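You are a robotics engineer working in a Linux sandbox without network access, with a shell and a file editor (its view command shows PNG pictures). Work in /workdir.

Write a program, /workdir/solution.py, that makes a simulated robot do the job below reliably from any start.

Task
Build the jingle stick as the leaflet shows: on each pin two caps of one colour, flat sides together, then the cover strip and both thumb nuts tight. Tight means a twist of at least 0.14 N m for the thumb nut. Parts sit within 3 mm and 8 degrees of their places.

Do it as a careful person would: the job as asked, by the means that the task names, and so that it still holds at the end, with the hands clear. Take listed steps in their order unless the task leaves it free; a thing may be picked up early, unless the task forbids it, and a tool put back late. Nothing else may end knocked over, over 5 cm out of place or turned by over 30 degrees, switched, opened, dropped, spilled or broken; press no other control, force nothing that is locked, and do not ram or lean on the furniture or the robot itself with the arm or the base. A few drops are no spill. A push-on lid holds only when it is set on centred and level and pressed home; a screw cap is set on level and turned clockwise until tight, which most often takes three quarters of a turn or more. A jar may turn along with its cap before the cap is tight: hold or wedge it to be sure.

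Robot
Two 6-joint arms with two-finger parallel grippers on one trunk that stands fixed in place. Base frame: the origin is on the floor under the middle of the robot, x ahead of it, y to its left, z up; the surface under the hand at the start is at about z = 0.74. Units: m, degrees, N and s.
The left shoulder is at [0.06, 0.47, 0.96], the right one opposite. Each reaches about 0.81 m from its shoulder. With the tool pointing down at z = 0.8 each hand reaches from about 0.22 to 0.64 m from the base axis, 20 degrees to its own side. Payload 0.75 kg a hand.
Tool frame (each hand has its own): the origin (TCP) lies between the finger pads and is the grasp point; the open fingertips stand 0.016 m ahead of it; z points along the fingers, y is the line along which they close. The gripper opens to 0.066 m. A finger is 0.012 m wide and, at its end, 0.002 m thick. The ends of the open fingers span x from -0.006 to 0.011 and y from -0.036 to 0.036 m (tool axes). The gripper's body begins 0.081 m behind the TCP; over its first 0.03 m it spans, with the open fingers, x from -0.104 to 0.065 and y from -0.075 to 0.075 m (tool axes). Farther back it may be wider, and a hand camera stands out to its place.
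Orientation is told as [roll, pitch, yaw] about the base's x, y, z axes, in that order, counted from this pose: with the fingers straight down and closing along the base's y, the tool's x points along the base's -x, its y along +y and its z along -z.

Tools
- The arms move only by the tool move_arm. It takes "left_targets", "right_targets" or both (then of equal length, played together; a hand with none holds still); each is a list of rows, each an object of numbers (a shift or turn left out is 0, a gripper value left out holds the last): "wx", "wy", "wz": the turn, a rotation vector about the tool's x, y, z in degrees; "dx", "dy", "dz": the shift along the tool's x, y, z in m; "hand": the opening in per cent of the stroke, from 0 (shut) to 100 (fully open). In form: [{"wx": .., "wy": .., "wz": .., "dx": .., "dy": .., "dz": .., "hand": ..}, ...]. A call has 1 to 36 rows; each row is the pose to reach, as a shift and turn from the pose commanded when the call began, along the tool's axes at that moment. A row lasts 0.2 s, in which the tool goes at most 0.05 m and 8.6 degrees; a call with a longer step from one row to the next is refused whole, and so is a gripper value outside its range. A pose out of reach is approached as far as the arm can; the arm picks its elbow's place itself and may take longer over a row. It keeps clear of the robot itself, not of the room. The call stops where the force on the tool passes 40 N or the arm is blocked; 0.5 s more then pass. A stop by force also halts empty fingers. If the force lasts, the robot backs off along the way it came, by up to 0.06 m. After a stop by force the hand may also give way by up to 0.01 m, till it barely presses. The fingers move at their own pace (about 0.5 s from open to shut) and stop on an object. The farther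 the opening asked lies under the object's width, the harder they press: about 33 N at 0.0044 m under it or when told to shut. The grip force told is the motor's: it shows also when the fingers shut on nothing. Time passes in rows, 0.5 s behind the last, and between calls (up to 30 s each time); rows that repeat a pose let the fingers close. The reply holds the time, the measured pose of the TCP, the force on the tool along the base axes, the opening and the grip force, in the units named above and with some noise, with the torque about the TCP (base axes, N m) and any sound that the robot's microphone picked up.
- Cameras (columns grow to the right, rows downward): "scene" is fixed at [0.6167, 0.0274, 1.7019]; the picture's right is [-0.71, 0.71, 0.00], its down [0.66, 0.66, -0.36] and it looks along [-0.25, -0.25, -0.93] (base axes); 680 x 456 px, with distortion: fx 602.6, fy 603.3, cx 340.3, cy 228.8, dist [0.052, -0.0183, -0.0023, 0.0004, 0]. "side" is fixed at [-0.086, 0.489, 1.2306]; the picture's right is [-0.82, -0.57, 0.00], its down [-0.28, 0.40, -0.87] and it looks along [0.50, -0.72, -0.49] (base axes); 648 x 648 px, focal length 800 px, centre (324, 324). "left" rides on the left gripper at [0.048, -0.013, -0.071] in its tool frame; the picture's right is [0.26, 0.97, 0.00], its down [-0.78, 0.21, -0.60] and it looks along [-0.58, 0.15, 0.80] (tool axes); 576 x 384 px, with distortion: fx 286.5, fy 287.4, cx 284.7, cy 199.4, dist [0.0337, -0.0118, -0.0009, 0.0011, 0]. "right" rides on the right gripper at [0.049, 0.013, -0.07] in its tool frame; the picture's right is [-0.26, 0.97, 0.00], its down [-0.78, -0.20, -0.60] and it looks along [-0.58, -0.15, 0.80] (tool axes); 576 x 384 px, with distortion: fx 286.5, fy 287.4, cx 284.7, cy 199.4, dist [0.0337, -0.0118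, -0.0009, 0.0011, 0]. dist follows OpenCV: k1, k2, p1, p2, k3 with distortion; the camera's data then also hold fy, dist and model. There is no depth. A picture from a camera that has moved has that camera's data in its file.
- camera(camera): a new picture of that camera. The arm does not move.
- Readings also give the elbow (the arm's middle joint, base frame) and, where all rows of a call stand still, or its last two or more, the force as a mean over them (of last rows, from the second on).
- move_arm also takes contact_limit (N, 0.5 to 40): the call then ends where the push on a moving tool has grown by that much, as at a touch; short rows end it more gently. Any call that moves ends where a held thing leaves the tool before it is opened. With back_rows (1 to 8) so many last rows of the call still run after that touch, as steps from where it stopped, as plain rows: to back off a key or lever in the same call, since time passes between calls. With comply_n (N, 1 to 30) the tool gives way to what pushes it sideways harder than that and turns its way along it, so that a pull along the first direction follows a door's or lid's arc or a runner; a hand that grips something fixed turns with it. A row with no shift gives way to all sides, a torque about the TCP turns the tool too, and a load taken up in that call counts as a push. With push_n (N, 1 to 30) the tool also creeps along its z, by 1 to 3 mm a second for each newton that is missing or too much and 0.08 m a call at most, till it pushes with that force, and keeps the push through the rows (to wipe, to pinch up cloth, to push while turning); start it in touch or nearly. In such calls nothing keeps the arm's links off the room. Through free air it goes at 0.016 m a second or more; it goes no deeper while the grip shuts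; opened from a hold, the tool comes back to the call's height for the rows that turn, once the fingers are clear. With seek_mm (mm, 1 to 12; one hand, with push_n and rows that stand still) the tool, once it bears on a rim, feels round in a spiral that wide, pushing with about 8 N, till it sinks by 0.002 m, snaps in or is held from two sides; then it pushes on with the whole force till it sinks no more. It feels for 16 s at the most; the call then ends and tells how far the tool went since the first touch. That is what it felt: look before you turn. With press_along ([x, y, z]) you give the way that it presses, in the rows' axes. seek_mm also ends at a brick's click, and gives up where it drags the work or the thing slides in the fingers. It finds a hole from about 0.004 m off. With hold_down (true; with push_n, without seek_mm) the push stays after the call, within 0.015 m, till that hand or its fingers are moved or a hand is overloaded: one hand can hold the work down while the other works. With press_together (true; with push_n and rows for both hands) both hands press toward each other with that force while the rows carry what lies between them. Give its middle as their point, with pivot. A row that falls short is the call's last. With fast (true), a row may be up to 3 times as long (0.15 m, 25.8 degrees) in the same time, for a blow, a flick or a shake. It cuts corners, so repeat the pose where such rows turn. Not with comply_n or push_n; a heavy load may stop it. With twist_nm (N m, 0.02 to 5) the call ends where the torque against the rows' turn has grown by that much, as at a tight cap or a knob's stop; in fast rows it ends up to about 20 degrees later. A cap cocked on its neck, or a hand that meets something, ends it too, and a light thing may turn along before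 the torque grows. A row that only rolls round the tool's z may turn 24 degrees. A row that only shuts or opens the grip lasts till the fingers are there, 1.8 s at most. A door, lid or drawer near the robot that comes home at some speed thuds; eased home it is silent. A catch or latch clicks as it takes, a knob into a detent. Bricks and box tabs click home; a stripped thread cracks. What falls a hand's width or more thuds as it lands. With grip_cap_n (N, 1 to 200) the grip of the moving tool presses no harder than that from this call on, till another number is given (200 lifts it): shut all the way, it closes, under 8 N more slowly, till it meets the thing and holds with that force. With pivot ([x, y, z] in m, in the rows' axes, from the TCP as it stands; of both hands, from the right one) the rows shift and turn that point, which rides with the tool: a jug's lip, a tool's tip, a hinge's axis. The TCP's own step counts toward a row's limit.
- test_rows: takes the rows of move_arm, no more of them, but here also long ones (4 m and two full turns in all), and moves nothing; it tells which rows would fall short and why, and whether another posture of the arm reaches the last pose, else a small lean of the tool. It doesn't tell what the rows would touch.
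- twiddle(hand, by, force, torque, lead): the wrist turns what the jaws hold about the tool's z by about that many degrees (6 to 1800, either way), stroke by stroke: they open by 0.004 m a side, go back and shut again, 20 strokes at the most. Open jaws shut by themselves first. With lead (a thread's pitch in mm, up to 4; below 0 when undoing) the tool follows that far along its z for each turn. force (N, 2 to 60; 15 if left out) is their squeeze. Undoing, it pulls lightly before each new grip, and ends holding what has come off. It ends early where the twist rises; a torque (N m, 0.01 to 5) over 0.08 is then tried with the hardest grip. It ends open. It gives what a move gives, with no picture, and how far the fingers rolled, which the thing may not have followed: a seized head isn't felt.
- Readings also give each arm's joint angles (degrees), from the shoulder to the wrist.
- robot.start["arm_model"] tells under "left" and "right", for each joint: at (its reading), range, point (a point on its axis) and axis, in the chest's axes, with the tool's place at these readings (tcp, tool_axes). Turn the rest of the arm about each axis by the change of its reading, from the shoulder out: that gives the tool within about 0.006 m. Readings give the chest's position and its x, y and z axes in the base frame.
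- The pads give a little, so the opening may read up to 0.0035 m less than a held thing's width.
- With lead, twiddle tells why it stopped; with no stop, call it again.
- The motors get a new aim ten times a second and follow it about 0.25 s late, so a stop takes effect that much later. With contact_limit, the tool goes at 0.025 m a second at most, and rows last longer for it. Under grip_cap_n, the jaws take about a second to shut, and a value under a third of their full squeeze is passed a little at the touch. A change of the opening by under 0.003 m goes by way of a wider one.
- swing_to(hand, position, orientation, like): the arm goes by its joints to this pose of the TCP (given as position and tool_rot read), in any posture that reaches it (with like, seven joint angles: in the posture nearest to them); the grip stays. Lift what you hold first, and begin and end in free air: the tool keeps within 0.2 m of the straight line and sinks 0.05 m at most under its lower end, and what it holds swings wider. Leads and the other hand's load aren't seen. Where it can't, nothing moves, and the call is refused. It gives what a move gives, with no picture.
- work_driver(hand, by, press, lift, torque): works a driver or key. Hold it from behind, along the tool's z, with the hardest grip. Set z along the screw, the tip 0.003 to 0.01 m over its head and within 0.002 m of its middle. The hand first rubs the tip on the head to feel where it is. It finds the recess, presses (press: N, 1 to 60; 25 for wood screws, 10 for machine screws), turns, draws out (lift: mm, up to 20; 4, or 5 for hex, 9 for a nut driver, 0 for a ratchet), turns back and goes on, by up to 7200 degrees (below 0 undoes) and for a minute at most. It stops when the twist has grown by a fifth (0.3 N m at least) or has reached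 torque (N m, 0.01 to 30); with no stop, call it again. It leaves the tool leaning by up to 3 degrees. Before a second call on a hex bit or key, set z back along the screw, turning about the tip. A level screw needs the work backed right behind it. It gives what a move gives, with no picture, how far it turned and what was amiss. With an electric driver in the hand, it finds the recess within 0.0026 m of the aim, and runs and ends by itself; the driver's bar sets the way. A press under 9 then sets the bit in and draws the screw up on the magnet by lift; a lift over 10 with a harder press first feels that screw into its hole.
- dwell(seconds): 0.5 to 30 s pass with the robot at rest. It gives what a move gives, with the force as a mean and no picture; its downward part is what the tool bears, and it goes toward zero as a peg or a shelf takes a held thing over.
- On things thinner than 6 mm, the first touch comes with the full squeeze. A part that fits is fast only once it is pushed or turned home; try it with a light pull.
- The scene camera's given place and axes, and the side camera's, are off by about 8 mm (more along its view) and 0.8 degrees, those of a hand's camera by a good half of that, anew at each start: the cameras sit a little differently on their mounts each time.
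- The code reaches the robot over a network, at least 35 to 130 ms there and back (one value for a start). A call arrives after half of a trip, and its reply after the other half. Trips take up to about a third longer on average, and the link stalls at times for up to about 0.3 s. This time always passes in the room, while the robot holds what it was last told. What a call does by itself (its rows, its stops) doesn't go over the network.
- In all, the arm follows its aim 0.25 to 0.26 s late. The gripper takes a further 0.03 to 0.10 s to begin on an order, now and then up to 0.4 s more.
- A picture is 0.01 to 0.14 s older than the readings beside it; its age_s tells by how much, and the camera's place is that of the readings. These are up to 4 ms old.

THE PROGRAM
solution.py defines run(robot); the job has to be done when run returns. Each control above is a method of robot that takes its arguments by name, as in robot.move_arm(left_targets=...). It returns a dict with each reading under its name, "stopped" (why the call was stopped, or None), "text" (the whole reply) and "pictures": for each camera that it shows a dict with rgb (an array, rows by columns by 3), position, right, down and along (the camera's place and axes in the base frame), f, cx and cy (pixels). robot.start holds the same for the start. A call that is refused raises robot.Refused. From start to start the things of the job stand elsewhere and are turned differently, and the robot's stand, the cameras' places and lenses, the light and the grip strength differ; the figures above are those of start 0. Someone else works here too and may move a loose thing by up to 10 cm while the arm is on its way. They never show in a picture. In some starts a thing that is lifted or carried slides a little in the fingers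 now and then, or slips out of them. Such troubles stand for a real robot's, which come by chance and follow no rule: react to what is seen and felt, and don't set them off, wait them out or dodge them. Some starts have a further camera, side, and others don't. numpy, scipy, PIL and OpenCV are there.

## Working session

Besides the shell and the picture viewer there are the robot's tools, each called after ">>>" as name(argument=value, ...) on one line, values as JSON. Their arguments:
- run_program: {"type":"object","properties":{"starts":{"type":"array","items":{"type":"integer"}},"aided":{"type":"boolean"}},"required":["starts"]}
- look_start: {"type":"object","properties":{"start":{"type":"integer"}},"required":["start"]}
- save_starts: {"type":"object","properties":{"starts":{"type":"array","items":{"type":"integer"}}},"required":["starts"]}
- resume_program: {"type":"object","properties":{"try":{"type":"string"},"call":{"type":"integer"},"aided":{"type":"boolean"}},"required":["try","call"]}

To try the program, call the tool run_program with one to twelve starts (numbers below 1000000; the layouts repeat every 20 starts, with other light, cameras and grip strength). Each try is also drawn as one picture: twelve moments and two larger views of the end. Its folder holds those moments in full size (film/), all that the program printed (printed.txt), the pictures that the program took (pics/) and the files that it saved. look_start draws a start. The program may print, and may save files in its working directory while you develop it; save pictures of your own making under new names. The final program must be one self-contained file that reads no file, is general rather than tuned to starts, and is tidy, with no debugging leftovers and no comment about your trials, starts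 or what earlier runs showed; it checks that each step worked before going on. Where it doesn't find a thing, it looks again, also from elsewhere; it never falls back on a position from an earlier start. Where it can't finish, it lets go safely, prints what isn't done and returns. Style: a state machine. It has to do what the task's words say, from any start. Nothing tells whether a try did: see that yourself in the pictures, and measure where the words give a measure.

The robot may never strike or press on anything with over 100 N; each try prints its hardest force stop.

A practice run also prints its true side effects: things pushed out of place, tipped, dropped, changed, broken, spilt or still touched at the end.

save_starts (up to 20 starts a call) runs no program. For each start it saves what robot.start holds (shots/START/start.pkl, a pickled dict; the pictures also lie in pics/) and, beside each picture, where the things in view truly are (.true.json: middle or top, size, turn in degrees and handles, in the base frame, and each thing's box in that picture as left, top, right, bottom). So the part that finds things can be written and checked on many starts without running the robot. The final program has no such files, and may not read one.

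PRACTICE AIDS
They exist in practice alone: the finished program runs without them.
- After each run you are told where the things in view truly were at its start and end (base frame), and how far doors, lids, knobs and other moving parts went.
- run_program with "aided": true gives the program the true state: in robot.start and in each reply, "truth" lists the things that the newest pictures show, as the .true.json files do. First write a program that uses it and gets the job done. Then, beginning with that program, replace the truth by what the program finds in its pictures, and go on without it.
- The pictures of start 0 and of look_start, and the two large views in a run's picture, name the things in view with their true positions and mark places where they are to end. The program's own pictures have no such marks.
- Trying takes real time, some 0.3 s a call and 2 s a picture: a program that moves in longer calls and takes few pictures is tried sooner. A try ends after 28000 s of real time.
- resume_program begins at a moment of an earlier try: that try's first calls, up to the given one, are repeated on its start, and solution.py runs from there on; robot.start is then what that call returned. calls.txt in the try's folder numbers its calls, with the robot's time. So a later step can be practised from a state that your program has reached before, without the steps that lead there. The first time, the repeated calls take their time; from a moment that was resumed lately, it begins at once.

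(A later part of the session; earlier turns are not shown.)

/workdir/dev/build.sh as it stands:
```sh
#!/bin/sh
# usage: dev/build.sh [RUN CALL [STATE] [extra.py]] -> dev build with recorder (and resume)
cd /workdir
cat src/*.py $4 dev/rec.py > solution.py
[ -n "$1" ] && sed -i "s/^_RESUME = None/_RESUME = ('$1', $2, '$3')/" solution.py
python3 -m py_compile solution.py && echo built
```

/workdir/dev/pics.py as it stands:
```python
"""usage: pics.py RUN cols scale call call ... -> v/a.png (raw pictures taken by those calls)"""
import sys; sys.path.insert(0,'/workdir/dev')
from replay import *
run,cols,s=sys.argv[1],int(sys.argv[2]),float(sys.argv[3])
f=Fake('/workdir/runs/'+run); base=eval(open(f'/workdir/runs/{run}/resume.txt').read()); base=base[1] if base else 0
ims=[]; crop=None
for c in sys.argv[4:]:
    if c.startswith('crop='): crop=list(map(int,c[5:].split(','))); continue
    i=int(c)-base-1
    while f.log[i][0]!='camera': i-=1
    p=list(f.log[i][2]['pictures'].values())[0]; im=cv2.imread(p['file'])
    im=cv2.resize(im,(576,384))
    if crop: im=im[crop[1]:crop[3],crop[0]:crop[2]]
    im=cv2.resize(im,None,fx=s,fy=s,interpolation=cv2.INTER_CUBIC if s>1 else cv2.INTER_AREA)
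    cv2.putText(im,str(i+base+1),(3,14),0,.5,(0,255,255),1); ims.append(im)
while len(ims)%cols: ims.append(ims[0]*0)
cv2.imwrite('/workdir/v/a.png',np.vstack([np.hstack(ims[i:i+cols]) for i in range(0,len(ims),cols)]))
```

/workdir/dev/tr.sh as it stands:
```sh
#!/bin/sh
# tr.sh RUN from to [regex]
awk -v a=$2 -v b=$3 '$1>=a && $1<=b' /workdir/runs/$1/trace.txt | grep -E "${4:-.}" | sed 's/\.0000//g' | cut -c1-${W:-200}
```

```bash
cd /workdir; dev/tr.sh 027_start0 446 700 | grep -v "== run_down\| nut \[\|costs" | cut -c1-200; C=$(grep offered runs/027_start0/trace.txt | cut -d' ' -f1 | tr '\n' ' '); T=$(grep -A4 taken runs/027_start0/trace.txt | grep "in hand" | head -1| cut -d' ' -f1); python3 dev/pics.py 027_start0 3 0.75 $C $T
```

```text
446 == choose nut the thumb nut at the head
446 == hold_paddle nut the thumb nut at the handle
448 measure paddle [0.2696 -0.1366 0.7490] moved [-1.17 -0.70 0.21] 0.0479 lean 0.1645 [118 24 0 0 0 0 0 69 12 12 12 12 42 42] [122 30 0 0 0 0 0 76 12 12 12 12 42 42] [0.04 0.42]
455 holder 0.0414 33
457 wrist friction 0.0700
466 stroke 0.7759 -140.5 0.0100 [-2.20 3.40 -0.90] 0.0194
466 == tighten nut the thumb nut at the handle
495 twists [0 -0.01 0 0.05 0.01 0.02 0.03 0.03 0.01 0 -0.04 -0.03 -0.01 0 0 0.05 -0.02 0.02 -0.04 0.04] 0.0192
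495 == take_off nut the thumb nut at the handle
497 in hand [0.15 -0.60 15.6] slid [1.01 -0.60 0.51] [-0.73 -1.36 0.00] [24 8] [29 16] 0.0192 33.1
499 == turn_over nut the thumb nut at the handle
503 offered [0.69 -3.55 -0.22] [-5.13 -0.06 -2.47] [array([38., 13.])] [array([42., 16.])] [0.20 2.63 0.69]
505 offered [-0.21 2.51 -0.62] [0.21 -0.13 -0.54] [array([39., 13.]), array([42., 14.])] [array([42., 16.]), array([42., 16.])] [0.08 0.56 0.19]
512 taken [-0.34 0.07 -0.35] 0.0199 33.2 [-2.10 -1.60 0.60]
516 in hand [2.24 -0.00 13.5] slid [-0.46 -0.00 -0.19] [-0.21 1.57 -0.01] [27 12] [31 16] 0.0199 33.2
516 == place nut the thumb nut at the handle
518 in hand [2.40 -0.01 13.4] slid [0.16 -0.01 -0.11] [0.01 0.10 -0.00] [28 13] [31 16] 0.0199 33.1
518 measure paddle [0.2672 -0.1353 0.7488] moved [-2.41 1.23 -0.16] -0.6266 lean 0.0464 [11 3 0 0 0 0 0 15 0 0 0 0 0 15] [11 3 0 0 0 0 0 16 0 0 0 0 0 16] [0.55 0.09]
520 in hand [2.42 -0.03 13.3] slid [0.02 -0.02 -0.06] [-0.48 0.06 -0.01] [28 15] [31 16] 0.0199 33
525 thread True [-0.81 0.37 -2.13] [-1.20 -3.40 0.60]
526 in hand [2.42 0.13 13.3] slid [-0.00 0.16 -0.01] [0.20 -1.09 0.01] [28 15] [31 16] 0.0199 33.4
527 down miss [-0.3842 -0.7765 0.7699] [-3.10 -5.50 -0.10]
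529 == check_seat nut the thumb nut at the handle
532 measure paddle [0.2685 -0.1360 0.7495] moved [1.34 -0.70 0.68] 0.7824 lean 0.2044 [63 39 8 0 0 0 0 62 12 12 12 12 0 0] [64 41 8 0 0 0 0 71 12 12 12 12 0 0] [0.08 0.10]
532 seated [0.17 -0.10 -2.32] 0
532 == choose nut the thumb nut at the handle
532 == hold_paddle nut the thumb nut at the handle
534 measure paddle [0.2674 -0.1368 0.7493] moved [-1.14 -0.74 -0.18] -0.0636 lean 0.1230 [117 18 0 0 0 0 0 66 12 12 12 12 42 42] [121 28 0 0 0 0 0 76 12 12 12 12 42 42] [0.04 0.43]
540 holder 0.0414 33
542 wrist friction 0.0400
555 stroke 0.7759 -140.7 0.0900 [0.40 -1.40 -0.40] 0.0198
560 stroke 1.55 -139.2 0.0400 [-1.50 3.10 -0.10] 0.0196
565 stroke 2.33 -139.9 0.0800 [0 -0.90 0.80] 0.0190
570 stroke 3.10 -139.2 0.1000 [0.10 0.40 0.20] 0.0192
581 stroke 3.88 -140.2 0.1100 [-0.80 0 -0.60] 0.0198
588 stroke 4.65 -140.5 0.0900 [-0.60 1.20 -0.20] 0.0196
593 stroke 5.43 -139.7 0.0600 [2.30 -3 0.10] 0.0190
600 STOPPED move_arm stopped in row 16 (left hand): the torque grew by the amount asked; the commanded pose is now the measured one
600 stroke 6.01 -69.7 -0.1400 [0.90 -1.90 -0.90] 0.0192
600 == tighten nut the thumb nut at the handle
610 twists [0 0.21 0.27 0.29] 0.0192
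610 == check_nut nut the thumb nut at the handle
619 measure paddle [0.2672 -0.1363 0.7491] moved [-0.23 0.48 -0.20] -0.1428 lean 0.3843 [59 43 8 0 0 0 0 31 12 0 0 0 0 42] [68 47 8 0 0 0 0 38 12 0 0 0 0 42] [0.03 0.07]
619 nut home [108.0 0.09 43.1] 0
619 == choose nut the thumb nut at the handle
619 == finish nut None
```

View /workdir/v/a.png

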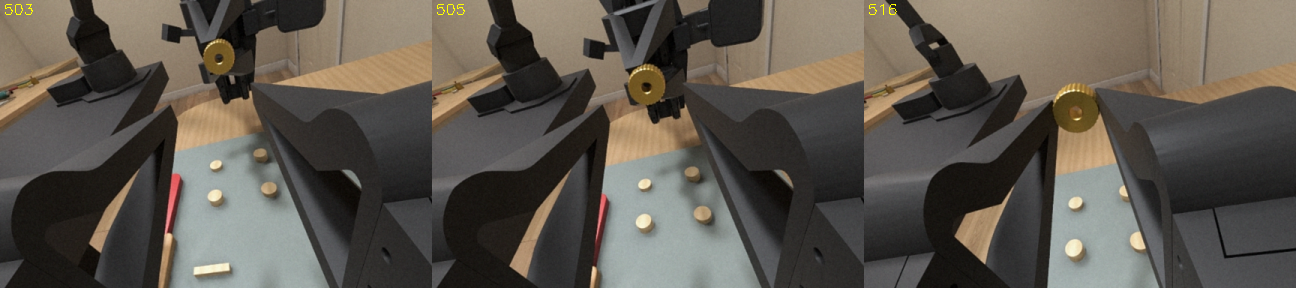

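```bash
cd /workdir; dev/build.sh
```

```text
built
```

>>> run_program(starts=[26,24,25,27,29,31])

```text
start 26: the program ran to its end; ended at 1218 s after 681 calls; force stops 0; side effects: none; picture: runs/028_start26/film.png
truly, at the start (base frame, m): jingle paddle middle [0.512, 0.026, 0.772], turned -92.0 degrees; blue jingle cap middle [0.36, 0.038, 0.76], turned 91.0 degrees; blue jingle cap middle [0.442, -0.476, 0.76], turned 91.0 degrees; yellow jingle cap middle [0.434, 0.109, 0.76], turned 91.0 degrees; yellow jingle cap middle [0.365, -0.352, 0.76], turned 91.0 degrees; green jingle cap middle [0.366, -0.417, 0.76], turned 91.0 degrees; green jingle cap middle [0.359, 0.108, 0.76], turned 91.0 degrees; red jingle cap middle [0.367, -0.482, 0.76], turned 91.0 degrees; red jingle cap middle [0.435, 0.039, 0.76], turned 91.0 degrees; cover strip middle [0.358, -0.147, 0.76], turned -89.0 degrees; thumb nut middle [0.293, -0.014, 0.754], turned -25.0 degrees; thumb nut middle [0.29, -0.189, 0.754], turned 52.0 degrees; jingle stick project board middle [0.403, -0.177, 0.751], turned -89.0 degrees; jingle stick leaflet middle [0.711, -0.128, 0.873], turned -86.0 degrees
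truly, at the end (base frame, m): jingle paddle middle [0.501, -0.06, 0.772], turned -87.0 degrees; blue jingle cap middle [0.494, 0.063, 0.766], turned 95.0 degrees; blue jingle cap middle [0.493, 0.063, 0.772], turned -161.0 degrees; yellow jingle cap middle [0.497, 0.019, 0.766], turned 79.0 degrees; yellow jingle cap middle [0.497, 0.018, 0.772], turned 169.0 degrees; green jingle cap middle [0.498, -0.025, 0.766], turned 155.0 degrees; green jingle cap middle [0.498, -0.025, 0.772], turned 79.0 degrees; red jingle cap middle [0.502, -0.068, 0.766], turned 170.0 degrees; red jingle cap middle [0.502, -0.069, 0.772], turned 81.0 degrees; cover strip middle [0.498, -0.003, 0.783], turned -87.0 degrees; thumb nut middle [0.503, -0.111, 0.792], turned 8.0 degrees; thumb nut middle [0.491, 0.105, 0.792], turned 94.0 degrees; teal t-shirt middle [0.609, -0.678, 0.776], its own corners (two of the hem, then the upper outer ends) [[0.605, -0.599, 0.745], [0.613, -0.671, 0.745], [0.511, -0.727, 0.745], [0.686, -0.623, 0.745]], the middle of its top edge [0.586, -0.762, 0.749], 20% lying open; shirt basket middle [0.6, -0.675, 0.765], turned -180.0 degrees; jingle stick project board middle [0.403, -0.177, 0.751], turned -89.0 degrees
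pick: the nut is not where it was
The jingle stick is built.

start 24: the program ran to its end; ended at 1162 s after 647 calls; force stops 0; side effects: none; picture: runs/028_start24/film.png
truly, at the start (base frame, m): jingle paddle middle [0.465, -0.226, 0.772], turned -99.0 degrees; blue jingle cap middle [0.315, -0.01, 0.76], turned 90.0 degrees; blue jingle cap middle [0.39, -0.525, 0.76], turned 90.0 degrees; yellow jingle cap middle [0.39, 0.06, 0.76], turned 90.0 degrees; yellow jingle cap middle [0.315, -0.4, 0.76], turned 90.0 degrees; green jingle cap middle [0.315, -0.465, 0.76], turned 90.0 degrees; green jingle cap middle [0.315, 0.06, 0.76], turned 90.0 degrees; red jingle cap middle [0.315, -0.53, 0.76], turned 90.0 degrees; red jingle cap middle [0.39, -0.01, 0.76], turned 90.0 degrees; cover strip middle [0.31, -0.195, 0.76], turned -90.0 degrees; thumb nut middle [0.349, -0.125, 0.754], turned 132.0 degrees; thumb nut middle [0.494, -0.519, 0.754], turned 64.0 degrees; jingle stick project board middle [0.355, -0.225, 0.751], turned -90.0 degrees; jingle stick leaflet middle [0.652, -0.295, 0.873], turned -91.0 degrees
truly, at the end (base frame, m): jingle paddle middle [0.455, -0.087, 0.772], turned -88.0 degrees; blue jingle cap middle [0.45, 0.035, 0.766], turned 91.0 degrees; blue jingle cap middle [0.45, 0.035, 0.772], turned -89.0 degrees; yellow jingle cap middle [0.452, -0.009, 0.766], turned 77.0 degrees; yellow jingle cap middle [0.452, -0.009, 0.772], turned 125.0 degrees; green jingle cap middle [0.454, -0.053, 0.766], turned 144.0 degrees; green jingle cap middle [0.454, -0.052, 0.772], turned 76.0 degrees; red jingle cap middle [0.455, -0.095, 0.766], turned -178.0 degrees; red jingle cap middle [0.455, -0.096, 0.772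], turned 77.0 degrees; cover strip middle [0.453, -0.03, 0.783], turned -88.0 degrees; thumb nut middle [0.449, 0.078, 0.792], turned -72.0 degrees; thumb nut middle [0.457, -0.137, 0.792], turned 155.0 degrees; jingle stick project board middle [0.355, -0.225, 0.751], turned -90.0 degrees; teal t-shirt middle [0.559, -0.728, 0.776], its own corners (two of the hem, then the upper outer ends) [[0.555, -0.649, 0.745], [0.563, -0.721, 0.745], [0.461, -0.777, 0.745], [0.636, -0.673, 0.745]], the middle of its top edge [0.536, -0.812, 0.749], 20% lying open; shirt basket middle [0.55, -0.725, 0.765], turned -180.0 degrees; jingle stick leaflet middle [0.652, -0.295, 0.873], turned -91.0 degrees
pick: the fingers did not close on the yellow cap
check_seat: the strip is not where it was
The jingle stick is built.

start 25: the program ran to its end; ended at 931 s after 573 calls; force stops 0; side effects: none; picture: runs/028_start25/film.png
truly, at the start (base frame, m): jingle paddle middle [0.491, -0.192, 0.772], turned -90.0 degrees; blue jingle cap middle [0.406, 0.05, 0.76], turned 90.0 degrees; blue jingle cap middle [0.481, -0.465, 0.76], turned 90.0 degrees; yellow jingle cap middle [0.481, 0.12, 0.76], turned 90.0 degrees; yellow jingle cap middle [0.406, -0.34, 0.76], turned 90.0 degrees; green jingle cap middle [0.406, -0.405, 0.76], turned 90.0 degrees; green jingle cap middle [0.406, 0.12, 0.76], turned 90.0 degrees; red jingle cap middle [0.406, -0.47, 0.76], turned 90.0 degrees; red jingle cap middle [0.481, 0.05, 0.76], turned 90.0 degrees; cover strip middle [0.401, -0.135, 0.76], turned -90.0 degrees; thumb nut middle [0.543, -0.032, 0.754], turned 90.0 degrees; thumb nut middle [0.468, -0.518, 0.754], turned 114.0 degrees; jingle stick project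 board middle [0.446, -0.165, 0.751], turned -90.0 degrees; jingle stick leaflet middle [0.77, -0.233, 0.873], turned -92.0 degrees
truly, at the end (base frame, m): jingle paddle middle [0.332, -0.166, 0.772], turned -90.0 degrees; blue jingle cap middle [0.333, -0.044, 0.766], turned 75.0 degrees; blue jingle cap middle [0.332, -0.044, 0.772], turned 150.0 degrees; yellow jingle cap middle [0.331, -0.086, 0.766], turned 75.0 degrees; yellow jingle cap middle [0.332, -0.088, 0.772], turned 135.0 degrees; green jingle cap middle [0.332, -0.132, 0.766], turned 119.0 degrees; green jingle cap middle [0.332, -0.13, 0.772], turned 59.0 degrees; red jingle cap middle [0.333, -0.174, 0.766], turned 135.0 degrees; red jingle cap middle [0.332, -0.176, 0.772], turned 59.0 degrees; cover strip middle [0.332, -0.109, 0.783], turned -90.0 degrees; thumb nut middle [0.328, -0.003, 0.797], turned 89.0 degrees; thumb nut middle [0.341, 0.009, 0.792], turned 168.0 degrees; teal t-shirt middle [0.659, -0.678, 0.776], its own corners (two of the hem, then the upper outer ends) [[0.655, -0.599, 0.745], [0.663, -0.671, 0.745], [0.561, -0.727, 0.745], [0.736, -0.623, 0.745]], the middle of its top edge [0.636, -0.762, 0.749], 20% lying open; shirt basket middle [0.65, -0.675, 0.765], turned -180.0 degrees; jingle stick project board middle [0.446, -0.165, 0.751], turned -90.0 degrees
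check_seat: the nut is not where it was
check_seat: the thumb nut at the head does not sit right
pick: the nut is not where it was
pick: the nut is not where it was
pick: the nut is not where it was
Not done: the thumb nut at the head is not tight; the thumb nut at the handle is not in place

start 27: the program ran to its end; ended at 1054 s after 613 calls; force stops 0; side effects: none; picture: runs/028_start27/film.png
truly, at the start (base frame, m): jingle paddle middle [0.426, -0.205, 0.772], turned -92.0 degrees; blue jingle cap middle [0.347, 0.04, 0.76], turned 88.0 degrees; blue jingle cap middle [0.408, -0.477, 0.76], turned 88.0 degrees; yellow jingle cap middle [0.424, 0.108, 0.76], turned 88.0 degrees; yellow jingle cap middle [0.336, -0.35, 0.76], turned 88.0 degrees; green jingle cap middle [0.335, -0.415, 0.76], turned 88.0 degrees; green jingle cap middle [0.349, 0.11, 0.76], turned 88.0 degrees; red jingle cap middle [0.333, -0.48, 0.76], turned 88.0 degrees; red jingle cap middle [0.422, 0.038, 0.76], turned 88.0 degrees; cover strip middle [0.337, -0.145, 0.76], turned -92.0 degrees; thumb nut middle [0.482, 0.008, 0.754], turned -112.0 degrees; thumb nut middle [0.361, -0.525, 0.754], turned 124.0 degrees; jingle stick project board middle [0.381, -0.176, 0.751], turned -92.0 degrees; jingle stick leaflet middle [0.697, -0.2, 0.873], turned -103.0 degrees
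truly, at the end (base frame, m): jingle paddle middle [0.27, -0.198, 0.772], turned -92.0 degrees; blue jingle cap middle [0.274, -0.075, 0.766], turned 84.0 degrees; blue jingle cap middle [0.274, -0.075, 0.772], turned 145.0 degrees; yellow jingle cap middle [0.272, -0.119, 0.766], turned 27.0 degrees; yellow jingle cap middle [0.273, -0.12, 0.772], turned 131.0 degrees; green jingle cap middle [0.271, -0.163, 0.766], turned 132.0 degrees; green jingle cap middle [0.271, -0.163, 0.772], turned 56.0 degrees; red jingle cap middle [0.27, -0.208, 0.766], turned 161.0 degrees; red jingle cap middle [0.269, -0.208, 0.772], turned 131.0 degrees; cover strip middle [0.272, -0.141, 0.783], turned -92.0 degrees; thumb nut middle [0.268, -0.249, 0.792], turned -82.0 degrees; thumb nut middle [0.276, -0.033, 0.792], turned -178.0 degrees; teal t-shirt middle [0.609, -0.678, 0.776], its own corners (two of the hem, then the upper outer ends) [[0.605, -0.599, 0.745], [0.613, -0.671, 0.745], [0.511, -0.727, 0.745], [0.686, -0.623, 0.745]], the middle of its top edge [0.586, -0.762, 0.749], 20% lying open; shirt basket middle [0.6, -0.675, 0.765], turned -180.0 degrees; jingle stick project board middle [0.381, -0.176, 0.751], turned -92.0 degrees
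The jingle stick is built.

start 29: the program ran to its end; ended at 1247 s after 757 calls; force stops 0; side effects: none; picture: runs/028_start29/film.png
truly, at the start (base frame, m): jingle paddle middle [0.431, -0.052, 0.772], turned -90.0 degrees; blue jingle cap middle [0.346, 0.19, 0.76], turned 90.0 degrees; blue jingle cap middle [0.422, -0.325, 0.76], turned 90.0 degrees; yellow jingle cap middle [0.421, 0.26, 0.76], turned 90.0 degrees; yellow jingle cap middle [0.346, -0.2, 0.76], turned 90.0 degrees; green jingle cap middle [0.346, -0.265, 0.76], turned 90.0 degrees; green jingle cap middle [0.346, 0.26, 0.76], turned 90.0 degrees; red jingle cap middle [0.347, -0.33, 0.76], turned 90.0 degrees; red jingle cap middle [0.421, 0.19, 0.76], turned 90.0 degrees; cover strip middle [0.341, 0.005, 0.76], turned -90.0 degrees; thumb nut middle [0.534, 0.251, 0.754], turned -43.0 degrees; thumb nut middle [0.283, -0.161, 0.754], turned -130.0 degrees; jingle stick project board middle [0.386, -0.025, 0.751], turned -90.0 degrees; jingle stick leaflet middle [0.66, -0.008, 0.873], turned -90.0 degrees
truly, at the end (base frame, m): jingle paddle middle [0.432, -0.037, 0.772], turned -90.0 degrees; blue jingle cap middle [0.432, 0.085, 0.766], turned 89.0 degrees; blue jingle cap middle [0.433, 0.085, 0.772], turned -150.0 degrees; yellow jingle cap middle [0.433, 0.041, 0.766], turned 61.0 degrees; yellow jingle cap middle [0.432, 0.041, 0.772], turned 89.0 degrees; green jingle cap middle [0.431, -0.003, 0.766], turned 134.0 degrees; green jingle cap middle [0.431, -0.003, 0.772], turned 47.0 degrees; red jingle cap middle [0.432, -0.046, 0.766], turned 120.0 degrees; red jingle cap middle [0.431, -0.047, 0.772], turned 46.0 degrees; cover strip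 middle [0.433, 0.02, 0.783], turned -90.0 degrees; thumb nut middle [0.433, 0.128, 0.792], turned 18.0 degrees; thumb nut middle [0.432, -0.088, 0.792], turned -157.0 degrees; teal t-shirt middle [0.609, -0.528, 0.776], its own corners (two of the hem, then the upper outer ends) [[0.605, -0.449, 0.745], [0.613, -0.521, 0.745], [0.511, -0.577, 0.745], [0.686, -0.473, 0.745]], the middle of its top edge [0.586, -0.612, 0.749], 20% lying open; shirt basket middle [0.6, -0.525, 0.765], turned -180.0 degrees
pick: the fingers did not close on the red cap
check_nut: the paddle is not where it was
The jingle stick is built.

start 31: the program ran to its end; ended at 526 s after 285 calls; force stops 0; side effects: none; picture: runs/028_start31/film.png
truly, at the start (base frame, m): jingle paddle middle [0.432, -0.197, 0.772], turned -89.0 degrees; blue jingle cap middle [0.344, 0.044, 0.76], turned 91.0 degrees; blue jingle cap middle [0.427, -0.47, 0.76], turned 91.0 degrees; yellow jingle cap middle [0.418, 0.115, 0.76], turned 91.0 degrees; yellow jingle cap middle [0.35, -0.346, 0.76], turned 91.0 degrees; green jingle cap middle [0.351, -0.411, 0.76], turned 91.0 degrees; green jingle cap middle [0.343, 0.114, 0.76], turned 91.0 degrees; red jingle cap middle [0.352, -0.476, 0.76], turned 91.0 degrees; red jingle cap middle [0.419, 0.045, 0.76], turned 91.0 degrees; cover strip middle [0.342, -0.141, 0.76], turned -89.0 degrees; thumb nut middle [0.269, 0.038, 0.754], turned 75.0 degrees; thumb nut middle [0.569, -0.467, 0.745], turned 149.0 degrees; jingle stick project board middle [0.387, -0.171, 0.751], turned -89.0 degrees; jingle stick leaflet middle [0.705, -0.116, 0.873], turned -89.0 degrees
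truly, at the end (base frame, m): jingle paddle middle [0.275, -0.19, 0.772], turned -89.0 degrees; blue jingle cap middle [0.273, -0.068, 0.766], turned 96.0 degrees; blue jingle cap middle [0.274, -0.067, 0.772], turned 151.0 degrees; yellow jingle cap middle [0.493, 0.084, 0.752], turned 165.0 degrees; yellow jingle cap middle [0.595, -0.003, 0.743], turned 72.0 degrees; green jingle cap middle [0.351, -0.411, 0.76], turned 91.0 degrees; green jingle cap middle [0.343, 0.114, 0.76], turned 91.0 degrees; red jingle cap middle [0.352, -0.476, 0.76], turned 91.0 degrees; red jingle cap middle [0.419, 0.045, 0.76], turned 91.0 degrees; cover strip middle [0.342, -0.141, 0.76], turned -89.0 degrees; thumb nut middle [0.269, 0.038, 0.754], turned 75.0 degrees; thumb nut middle [0.569, -0.467, 0.745], turned 149.0 degrees; teal t-shirt middle [0.609, -0.678, 0.776], its own corners (two of the hem, then the upper outer ends) [[0.605, -0.599, 0.745], [0.613, -0.671, 0.745], [0.511, -0.727, 0.745], [0.686, -0.623, 0.745]], the middle of its top edge [0.586, -0.762, 0.749], 20% lying open; shirt basket middle [0.6, -0.675, 0.765], turned -180.0 degrees; jingle stick project board middle [0.387, -0.171, 0.751], turned -89.0 degrees
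place: the yellow cap is not in the hand as it was
pick: the fingers did not close on the yellow cap
pick: the fingers did not close on the yellow cap
turn_over: a place is out of reach
pick: the fingers did not close on the yellow cap
pick: the fingers did not close on the yellow cap
Not done: the lower yellow cap is not in place; the lower green cap is not in place; the lower red cap is not in place; the upper yellow cap is not in place; the upper green cap is not in place; the upper red cap is not in place; the cover strip is not in place; the thumb nut at the head is not in place; the thumb nut at the handle is not in place
```

```bash
cd /workdir; dev/tr.sh 028_start31 115 290 | grep -v "costs\|== choose\|== fetch\|== recover" | cut -c1-180
```

```text
119 thread True [1.58 -1.60 -6.23] [-2.80 -0.90 -1.40]
120 in hand [3.06 -0.26 12.9] slid [-0.19 -0.15 -0.09] [-0.11 0.35 0.01] [33 0] [36 0] 0.0313 29.6
121 down miss [-0.1873 -0.4511 0.8966] [-0.40 -3.20 -0.30]
123 == check_seat blue cap the upper blue cap
126 measure paddle [0.2691 -0.1319 0.7498] moved [-1.80 -0.86 1.52] 0.2158 lean 0.1861 [44 0 0 0 8 0 0 11] [52 0 0 0 8 0 0 11] [0.05 0.07]
126 measure blue cap [0.2686 -0.0660 0.7718] moved [0.75 -0.10 -0.03] 0 lean 0.3200 [36 0] [36 0] [0.12 0.16]
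126 seated [0.12 0.74 -0.03] 0
126 == pick yellow cap the lower yellow cap
127 grip left -45 22 2.54 None
129 measure yellow cap [0.4140 0.1146 0.7592] moved [0.58 -0.08 -0.70] 0 lean 1.52 [65 20] [65 20] [0.99 0.74]
131 measure yellow cap [0.4141 0.1146 0.7591] moved [0.09 -0.01 -0.12] 0 lean 1.62 [65 20] [65 20] [0.29 0.21]
133 grasp miss [-0.46 -0.37 -0.38] [-0.10 0.50 -1.40]
134 width 0.0304 30.4
136 in hand [1.27 0.23 9.79] slid [-0.88 0.23 -0.08] [2.63 -1.31 -0.26] [49 20] [53 20] 0.0304 30.2
136 == place yellow cap the lower yellow cap
138 in hand [0.52 1.11 9.53] slid [-0.75 0.88 -0.27] [0.43 -0.91 -0.04] [4 4] [29 8] 0.0031 30.3
138 SETBACK the yellow cap is not in the hand as it was
141 == search yellow cap the lower yellow cap
144 found yellow cap [0.2666 -0.1082 0.7693] [0.91 -0.17 -0.37] 179.4 0.7765
144 == pick yellow cap the lower yellow cap
144 grip right 30.0 0 0.0038 None
146 measure yellow cap [0.3464 -0.3454 0.7581] moved [0.54 0.37 -0.97] 0 lean 0.98 [63 20] [63 20] [0.99 0.33]
148 measure yellow cap [0.3468 -0.3451 0.7568] moved [0.47 0.36 -1.30] 0 lean 1.74 [63 20] [63 20] [0.24 0.08]
150 grasp miss [-0.95 0.53 0.01] [-0.60 -0.50 -1.70]
151 width 0.0313 30.2
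153 in hand [3.63 -0.26 12.3] slid [-0.11 -0.26 -0.58] [-0.37 -0.37 -0.00] [49 20] [55 20] 0.0313 30.5
153 == turn_over yellow cap the lower yellow cap
156 offered [-0.87 -1.73 1.42] [-0.58 0.02 0.99] [array([59., 20.])] [array([63., 20.])] [0.15 1.91 0.49]
158 offered [0.17 2.78 0.70] [0.41 0.02 0.24] [array([59., 20.]), array([58., 20.])] [array([63., 20.]), array([65., 20.])] [0.05 0.42 0.15]
161 taken [-0.89 -0.31 0.08] 0.0313 30 [-0.60 0.60 -0.60]
165 in hand [3.34 -0.19 10.1] slid [-0.09 -0.19 0.92] [-0.96 -0.65 0.00] [53 20] [57 20] 0.0313 30
165 == set_down yellow cap the lower yellow cap
167 in hand [2.85 -0.09 10.7] slid [-0.49 0.11 0.56] [-0.56 0.15 0.00] [54 20] [57 20] 0.0313 30.1
173 == search yellow cap the lower yellow cap
177 found yellow cap [0.4759 0.0920 0.7472] [0.00 0.00 1] -0 1
177 == pick yellow cap the lower yellow cap
177 grip left -45 22 1.92 [0.4184 -0.0299 0.7520]
179 measure yellow cap [0.4763 0.0901 0.7488] moved [0.44 -1.90 1.56] 0 lean 1.01 [65 20] [65 20] [1.02 0.82]
181 measure yellow cap [0.4756 0.0907 0.7499] moved [-0.76 0.65 1.16] 0 lean 1.21 [65 20] [65 20] [0.35 0.27]
185 grasp miss [-0.46 0.25 -0.75] [-0.20 0.20 -1.10]
186 width 0 21.5
186 SETBACK the fingers did not close on the yellow cap
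188 == search yellow cap the lower yellow cap
190 found yellow cap [0.5758 -0.0042 0.7497] [0.00 -0.00 1] 0 0.7647
190 == pick yellow cap the lower yellow cap
191 grip right 30.0 34 7.05 [0.4794 -0.1091 0.7520]
193 measure yellow cap [0.5826 -0.0091 0.7416] moved [6.83 -4.92 -8.09] 0 lean 0.6978 [65 20] [65 20] [1.33 0.44]
195 measure yellow cap [0.5817 -0.0093 0.7428] moved [-0.95 -0.22 1.17] 0 lean 0.4346 [65 20] [65 20] [0.47 0.17]
201 grasp miss [1.29 0.57 -0.78] [-6.10 -5.20 0.70]
202 width 0 23.5
202 SETBACK the fingers did not close on the yellow cap
204 == search yellow cap the lower yellow cap
206 found yellow cap [0.5882 -0.0044 0.7446] [-0.00 0.00 1] -0 0.96
206 == pick yellow cap the lower yellow cap
206 grip right -10.5 0 4.14 None
208 measure yellow cap [0.2704 -0.1131 0.7676] moved [3.89 -4.91 -1.74] 0 lean 11.3 [59 20] [65 20] [1.05 0.44]
208 == pick yellow cap the lower yellow cap
208 grip right 12.9 -8 2.97 [0.4194 -0.1099 0.7520]
210 measure yellow cap [0.2643 -0.1107 0.7791] moved [-6.16 2.44 11.6] 0 lean 71.1 [65 19] [65 20] [0.15 0.05]
210 == pick yellow cap the lower yellow cap
210 grip right -14.6 0 2.13 None
212 measure yellow cap [0.2643 -0.1107 0.7790] moved [0.00 0.00 -0.10] 0 lean 71.0 [64 20] [65 20] [0.12 0.05]
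214 measure yellow cap [0.2647 -0.1108 0.7783] moved [0.39 -0.09 -0.75] 0 lean 71.3 [65 19] [65 20] [0.10 0.05]
216 grasp miss [-0.08 -0.18 0.18] [0 -0.40 -0.10]
217 width 0.0308 29.6
219 in hand [2.44 -0.07 12.0] slid [-0.13 -0.07 0.24] [-0.13 -0.84 -0.10] [40 20] [52 20] 0.0308 30
219 == turn_over yellow cap the lower yellow cap
219 SETBACK a place is out of reach
221 == set_down yellow cap the lower yellow cap
223 in hand [2.20 -0.22 12.4] slid [-0.24 -0.15 0.47] [-0.13 0.45 -0.10] [47 20] [53 20] 0.0308 30
227 == search yellow cap the lower yellow cap
229 found yellow cap [0.4205 -0.1117 0.7508] [-0.00 0.00 -1] 180 1
229 == pick yellow cap the lower yellow cap
229 grip right 45 0 0 None
231 measure yellow cap [0.4210 -0.1115 0.7495] moved [0.47 0.16 -1.25] 0 lean 1.53 [63 20] [63 20] [0.87 0.60]
233 measure yellow cap [0.4206 -0.1116 0.7502] moved [-0.35 -0.09 0.62] 0 lean 1.71 [63 20] [63 20] [0.19 0.12]
236 grasp miss [-0.2155 -0.0507 0.7523] [1 1.10 -0.40]
237 width 0.0308 30.2
239 in hand [2.74 -0.07 14.9] slid [-0.61 -0.07 -0.07] [-0.19 0.02 0.00] [49 20] [53 20] 0.0308 29.7
239 == turn_over yellow cap the lower yellow cap
242 offered [-0.89 -1.01 0.70] [-0.59 0.01 1.30] [array([63., 20.])] [array([63., 20.])] [0.14 1.85 0.47]
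244 offered [-0.19 1.41 0.40] [0.61 -0.01 -0.61] [array([63., 20.]), array([65., 20.])] [array([63., 20.]), array([65., 20.])] [0.06 0.43 0.15]
248 taken [-0.02 0.05 0.68] 0.0308 29.9 [-0.30 1 0.10]
252 in hand [2.73 -0.11 8.97] slid [0.16 -0.11 0.36] [-0.81 -0.23 0.00] [51 20] [55 20] 0.0308 29.9
252 == set_down yellow cap the lower yellow cap
254 in hand [2.49 -0.03 9.14] slid [-0.24 0.07 0.17] [-0.32 0.49 0.00] [50 20] [55 20] 0.0306 29.8
258 == search yellow cap the lower yellow cap
260 found yellow cap [0.4770 0.0883 0.7484] [0.00 -0.00 1] 0 1
260 == pick yellow cap the lower yellow cap
260 grip left -45 28 2.55 None
262 measure yellow cap [0.4782 0.0877 0.7485] moved [1.21 -0.60 0.08] 0 lean 1.12 [65 20] [65 20] [1.00 0.78]
264 measure yellow cap [0.4777 0.0879 0.7490] moved [-0.45 0.21 0.50] 0 lean 1.19 [65 20] [65 20] [0.29 0.21]
269 grasp miss [0.01 1.07 -1.21] [1.20 -0.40 -1]
270 width 0 23.2
270 SETBACK the fingers did not close on the yellow cap
272 == search yellow cap the lower yellow cap
274 found yellow cap [0.4841 0.0864 0.7480] [-0.00 0.00 1] -0 1
274 == pick yellow cap the lower yellow cap
274 grip left -45 28 2.55 None
276 measure yellow cap [0.4856 0.0855 0.7485] moved [1.49 -0.91 0.46] 0 lean 1.22 [65 20] [65 20] [1.02 0.79]
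278 measure yellow cap [0.4850 0.0861 0.7493] moved [-0.6438 0.5804 0.8578] 0 lean 1.24 [65 20] [65 20] [0.36 0.27]
281 grasp miss [0.15 -0.35 -0.26] [-0.30 1.10 -0.60]
282 width 0 22.9
282 SETBACK the fingers did not close on the yellow cap
282 == finish yellow cap the lower yellow cap
```

```bash
cd /workdir; dev/tr.sh 028_start25 300 575 | grep -v "costs\|== choose\|== fetch\|== recover" | cut -c1-210 | sed -n '/== pick nut/,$p' | head -120
```

```text
352 == pick nut the thumb nut at the head
352 grip right 0 0 0.1856 None
354 measure nut [0.4613 -0.5218 0.7514] moved [0.95 -2.14 -2.34] 0 lean 0.97 [42 16] [42 16] [1.37 0.32]
356 measure nut [0.4593 -0.5215 0.7548] moved [-1.94 0.36 3.41] 0 lean 1.71 [42 14] [42 16] [0.28 0.09]
358 grasp miss [-0.88 0.53 0.35] [2 -1.20 -0.60]
359 width 0.0195 19.7
361 in hand [3.41 0.42 13.4] slid [-1.45 0.42 0.48] [0.25 0.64 -0.00] [30 7] [30 16] 0.0195 19.6
361 == place nut the thumb nut at the head
363 in hand [3.15 0.33 13.8] slid [-0.26 -0.10 0.46] [-0.40 0.51 0.00] [30 9] [30 16] 0.0195 20.1
363 measure paddle [0.3321 -0.1129 0.7489] moved [5.90 0.18 -0.38] 2.81 lean 0.0862 [1 0 0 0 0 0 0 16 0 0 0 0 16 0] [7 0 0 0 0 0 0 16 0 0 0 0 16 0] [1.67 0.15]
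365 in hand [3.12 0.42 14.3] slid [-0.03 0.10 0.43] [0.23 -1.77 -0.00] [29 12] [30 16] 0.0195 19.9
374 thread False [-1.26 1.10 1.22] [-1.10 -1.20 4.70]
375 in hand [2.97 0.22 14.5] slid [-0.15 -0.20 0.22] [-0.35 3.10 0.00] [30 15] [30 16] 0.0195 20.6
378 in hand [2.80 0.20 14.6] slid [-0.17 -0.02 0.11] [0.01 1.22 0.00] [30 12] [30 16] 0.0195 19.8
378 measure paddle [0.3334 -0.1118 0.7490] moved [1.31 1.10 0.12] 0.5398 lean 0.0701 [1 0 0 0 0 0 0 16 0 0 0 0 15 0] [7 0 0 0 0 0 0 16 0 0 0 0 16 0] [1.66 0.17]
380 in hand [2.88 0.17 14.7] slid [0.08 -0.03 0.11] [-0.57 -0.06 0.01] [30 13] [31 16] 0.0195 19.9
388 thread False [0.12 0.05 0.49] [-1.70 -3.70 1.80]
389 in hand [2.81 0.18 14.8] slid [-0.07 0.01 0.13] [0.11 0.22 -0.00] [30 14] [31 16] 0.0195 19.6
392 in hand [2.70 0.17 14.8] slid [-0.11 -0.01 -0.00] [0.20 0.52 -0.00] [30 12] [30 16] 0.0195 19.7
392 measure paddle [0.3312 -0.1126 0.7484] moved [-2.11 -0.83 -0.56] -1.15 lean 0.1323 [2 0 0 0 0 0 0 15 0 0 0 0 15 0] [6 0 0 0 0 0 0 15 0 0 0 0 15 0] [1.78 0.15]
394 in hand [2.80 0.15 14.9] slid [0.10 -0.02 0.04] [-0.62 -0.38 0.01] [30 13] [31 16] 0.0195 20.3
400 thread False [-2.99 1.42 0.54] [1.10 3 4.30]
401 in hand [2.69 0.11 14.8] slid [-0.11 -0.04 -0.03] [0.12 3.85 -0.01] [30 15] [31 16] 0.0191 20.1
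402 down miss [1.20 2.92 3.07] [0.60 2.20 4.40]
404 == check_seat nut the thumb nut at the head
407 measure paddle [0.3265 -0.1140 0.7483] moved [-4.71 -1.38 -0.13] -2.17 lean 0.0829 [59 0 0 0 0 0 0 71 12 12 12 12 0 0] [61 0 0 0 0 0 0 76 12 12 12 12 0 0] [0.13 0.12]
407 measure nut [0.3292 -0.0009 0.7972] moved [3.25 5.09 2.14] 0 lean 26.1 [41 3] [42 16] [0.11 0.08]
407 SETBACK the nut is not where it was
407 == pick nut the thumb nut at the head
407 grip right 45 28 2.75 None
409 measure nut [0.5400 -0.0342 0.7497] moved [2.33 1.44 -3.58] 0 lean 0.4956 [42 16] [42 16] [1.35 1.05]
411 measure nut [0.5379 -0.0359 0.7528] moved [-2.08 -1.78 3.03] 0 lean 0.98 [42 15] [42 16] [0.35 0.26]
414 grasp miss [-0.57 -0.13 0.17] [1.70 1.30 -0.10]
415 width 0.0195 20.3
417 in hand [4.36 0.11 15.3] slid [-0.18 0.11 0.38] [-0.15 -1.14 0.02] [33 13] [33 16] 0.0195 20.4
417 == place nut the thumb nut at the head
419 in hand [4.22 0.04 15.2] slid [-0.14 -0.06 -0.02] [-0.18 0.66 0.02] [33 12] [33 16] 0.0195 19.8
419 measure paddle [0.3244 -0.1143 0.7490] moved [-2.12 -0.31 0.73] -0.3478 lean 0.0174 [0 0 0 0 0 0 0 8 0 0 0 0 9 0] [1 0 0 0 0 0 0 12 0 0 0 0 17 0] [4.03 0.28]
421 in hand [4.57 0.14 14.9] slid [0.36 0.10 -0.38] [0.10 0.59 -0.01] [33 11] [33 16] 0.0195 19.7
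429 thread False [-0.28 0.79 0.14] [0.10 -0.70 5.70]
430 in hand [3.85 0.11 15.0] slid [-0.72 -0.03 0.11] [1.63 -14.9 -0.62] [32 15] [32 16] 0.0195 19.7
433 in hand [3.96 -0.03 14.6] slid [0.10 -0.14 -0.33] [-0.89 0.97 0.06] [21 15] [32 16] 0.0195 20.3
433 measure paddle [0.3277 -0.1127 0.7486] moved [3.28 1.61 -0.45] 0.7062 lean 0.1304 [1 0 0 0 0 0 0 15 0 0 0 0 10 0] [6 0 0 0 0 0 0 15 0 0 0 0 16 0] [1.60 0.20]
435 in hand [4.07 0.07 14.5] slid [0.11 0.10 -0.12] [-0.28 -0.16 0.02] [31 14] [32 16] 0.0195 19.7
440 thread False [-1.65 1.07 2.48] [-1.80 -3.90 3.60]
441 in hand [3.89 0.12 14.1] slid [-0.18 0.05 -0.45] [0.35 -5.32 -0.03] [28 13] [32 16] 0.0191 20
444 in hand [4.42 0.11 13.8] slid [0.53 -0.01 -0.24] [-0.09 5.38 0.01] [21 16] [32 16] 0.0191 20
444 measure paddle [0.3267 -0.1123 0.7484] moved [-1.04 0.46 -0.17] -0.6819 lean 0.1416 [2 0 0 0 0 0 0 14 0 0 0 0 7 0] [6 0 0 0 0 0 0 14 0 0 0 0 16 0] [1.74 0.18]
446 in hand [4.40 0.16 13.9] slid [-0.02 0.05 0.10] [-0.40 -0.87 0.02] [31 14] [32 16] 0.0191 19.9
451 thread False [-3.61 1.52 3.12] [-0.80 -1.30 4.20]
452 in hand [4.38 0.17 14.1] slid [-0.02 0.01 0.14] [0.29 0.23 -0.02] [31 15] [32 16] 0.0191 20.1
453 down miss [1.30 3.49 5.59] [1.30 3.40 6.70]
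456 in hand [4.52 0.11 13.8] slid [0.14 -0.06 -0.26] [0.15 1.31 -0.01] [19 16] [32 16] 0.0191 20
456 measure paddle [0.3262 -0.1120 0.7481] moved [-0.42 0.23 -0.33] -0.2597 lean 0.1963 [3 0 0 0 0 0 0 14 0 0 0 0 9 0] [5 0 0 0 0 0 0 14 0 0 0 0 16 0] [1.69 0.19]
458 in hand [4.53 0.16 13.8] slid [0.01 0.04 0.02] [-0.12 -0.41 0.01] [31 14] [32 16] 0.0191 19.9
466 thread False [-3.98 3.76 3.29] [-2.80 -4 7]
467 in hand [4.31 0.16 14.1] slid [-0.22 0.00 0.26] [-0.38 -1.14 0.02] [31 16] [32 16] 0.0191 20.1
468 down miss [3.00 2.69 5.45] [-0.20 -1.30 10.9]
470 == check_seat nut the thumb nut at the head
473 measure paddle [0.3263 -0.1130 0.7486] moved [0.07 -1.00 0.57] 0.4207 lean 0.0161 [61 0 0 0 0 0 0 70 12 12 12 12 0 0] [64 0 0 0 0 0 0 78 12 12 12 12 0 2] [0.13 0.13]
473 measure nut [0.3303 -0.0011 0.8010] moved [4.20 3.94 5.56] 0 lean 1.25 [30 13] [42 16] [0.07 0.07]
473 seated [-3.93 4.20 5.56] 0
473 SETBACK the thumb nut at the head does not sit right
473 == pick nut the thumb nut at the head
473 grip right 60.0 0 0.5850 None
475 measure nut [0.3306 -0.0006 0.8017] moved [0.30 0.45 0.66] 0 lean 2.69 [34 16] [42 16] [0.90 1.06]
477 measure nut [0.3315 0.0006 0.8038] moved [0.98 1.23 2.14] 0 lean 37.0 [36 16] [42 16] [0.18 0.18]
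477 == pick nut the thumb nut at the head
477 grip right 54.7 8 2.29 None
479 measure nut [0.3311 0.0002 0.8005] moved [-0.46 -0.42 -3.34] 0 lean 5.81 [41 16] [42 16] [0.18 0.19]
479 SETBACK the nut is not where it was
479 == search nut the thumb nut at the head
482 found nut [0.3297 -0.0008 0.8012] [0.00 0.00 1] -0 0.7414
482 == pick nut the thumb nut at the head
483 grip right 60.0 0 0.5848 None
485 measure nut [0.3304 -0.0005 0.8014] moved [0.72 0.25 0.15] 0 lean 2.60 [36 16] [42 16] [0.89 1.09]
487 measure nut [0.3307 -0 0.8050] moved [0.36 0.48 3.60] 0 lean 36.6 [34 15] [42 16] [0.19 0.19]
487 == pick nut the thumb nut at the head
487 grip right 53.7 8 2.42 None
489 measure nut [0.3299 -0.0010 0.8024] moved [-0.79 -0.91 -2.55] 0 lean 5.49 [42 16] [42 16] [0.15 0.16]
489 == pick nut the thumb nut at the head
489 grip right 60.0 0 0.5913 None
491 measure nut [0.3300 -0.0009 0.8022] moved [0.09 0.04 -0.25] 0 lean 5.57 [34 16] [42 16] [0.15 0.16]
493 measure nut [0.3305 -0.0005 0.8012] moved [0.50 0.43 -0.97] 0 lean 5.52 [29 14] [42 16] [0.15 0.17]
500 grasp miss [0.41 0.07 1.14] [-2.80 -2.50 -1.30]
501 width 0.0191 20.4
503 in hand [2.98 0.20 12.0] slid [0.67 0.20 -0.25] [0.28 1.29 0.00] [29 11] [30 16] 0.0191 20.4
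503 == place nut the thumb nut at the head
505 in hand [3.12 0.18 11.9] slid [0.13 -0.02 -0.05] [0.59 -1.06 -0.00] [23 10] [31 16] 0.0191 20.3
505 measure paddle [0.3314 -0.1123 0.7489] moved [5.06 0.72 0.30] 2.41 lean 0.0607 [1 0 0 0 0 0 0 13 0 0 0 0 11 0] [7 0 0 0 0 0 0 16 0 0 0 0 16 0] [1.59 0.14]
507 in hand [3.04 0.26 11.8] slid [-0.08 0.08 -0.14] [-0.22 -0.84 -0.00] [16 10] [29 16] 0.0191 19.7
512 thread False [-1.21 1.44 2.90] [-1.90 -2.40 6.30]
513 in hand [5.87 1.50 4.80] slid [2.84 1.24 -7.00] [-1.11 -13.7 -0.19] [22 12] [26 16] 0.0191 20.4
516 in hand [3.50 0.26 11.1] slid [-2.38 -1.24 6.28] [-0.63 13.6 -0.09] [29 16] [30 16] 0.0191 20
516 measure paddle [0.3261 -0.1121 0.7491] moved [-5.24 0.22 0.16] -2.74 lean 0.1052 [20 0 0 0 0 0 0 12 0 0 0 0 10 0] [25 0 0 0 0 0 0 17 0 0 0 0 17 0] [0.17 0.12]
518 in hand [3.31 0.22 11.3] slid [-0.19 -0.05 0.20] [1.02 0.34 0.00] [25 13] [29 16] 0.0191 20.5
523 thread False [-2.55 1.98 3.00] [0.70 3.20 9.30]
524 in hand [3.27 0.20 11.4] slid [-0.04 -0.01 0.10] [0.28 0.26 0.00] [14 14] [29 16] 0.0191 20.1
527 in hand [3.26 0.42 11.7] slid [-0.00 0.22 0.30] [1.53 -0.54 -0.00] [20 8] [30 16] 0.0191 19.4
527 measure paddle [0.3296 -0.1121 0.7493] moved [3.48 -0.03 0.19] 1.84 lean 0.0512 [3 0 0 0 0 0 0 14 0 0 0 0 6 0] [8 0 0 0 0 0 0 16 0 0 0 0 16 0] [1.51 0.14]
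529 in hand [3.10 0.18 11.8] slid [-0.16 -0.24 0.08] [-0.10 0.10 0.00] [17 12] [30 16] 0.0191 19.8
536 thread False [-3.25 1.21 2.44] [0.70 1 7.90]
537 in hand [3.08 -0.04 11.4] slid [-0.02 -0.22 -0.38] [2.65 -3.14 0.01] [22 11] [30 16] 0.0191 20.7
538 down miss [0.92 3.56 5.49] [1.10 0.70 8.50]
540 == check_seat nut the thumb nut at the head
543 measure paddle [0.3263 -0.1128 0.7488] moved [-3.29 -0.73 -0.52] -1.92 lean 0.0835 [12 0 0 0 0 0 0 12 4 0 0 0 0 0] [13 0 0 0 0 0 0 15 5 0 0 0 0 0] [0.31 0.19]
543 measure nut [0.3238 -0.0049 0.7969] moved [-3.05 -0.10 1.33] 0 lean 39.1 [32 11] [42 16] [0.07 0.10]
543 seated [0.12 -3.05 1.33] 39.1
543 == search nut the thumb nut at the handle
555 found nut [0.2993 0.1237 0.7590] [0.80 -0.03 0.60] 23.9 0.7857
555 == pick nut the thumb nut at the handle
556 grip left -1.99 -22 2.54 [0.3380 0.0740 0.7538]
558 measure nut [0.2964 0.1300 0.7616] moved [-2.87 6.35 2.58] 0 lean 0.0186 [0 6] [42 16] [1.35 0.58]
558 SETBACK the nut is not where it was
560 == search nut the thumb nut at the handle
568 found nut [0.3041 0.1345 0.7600] [0.92 0.20 0.33] 46.9 0.6429
568 == pick nut the thumb nut at the handle
568 grip left 12.2 -34 3.82 [0.3380 0.0740 0.7538]
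570 measure nut [0.3040 0.1377 0.7634] moved [-0.11 3.20 3.40] 0 lean 80.5 [18 0] [42 0] [0.62 1.01]
570 SETBACK the nut is not where it was
```

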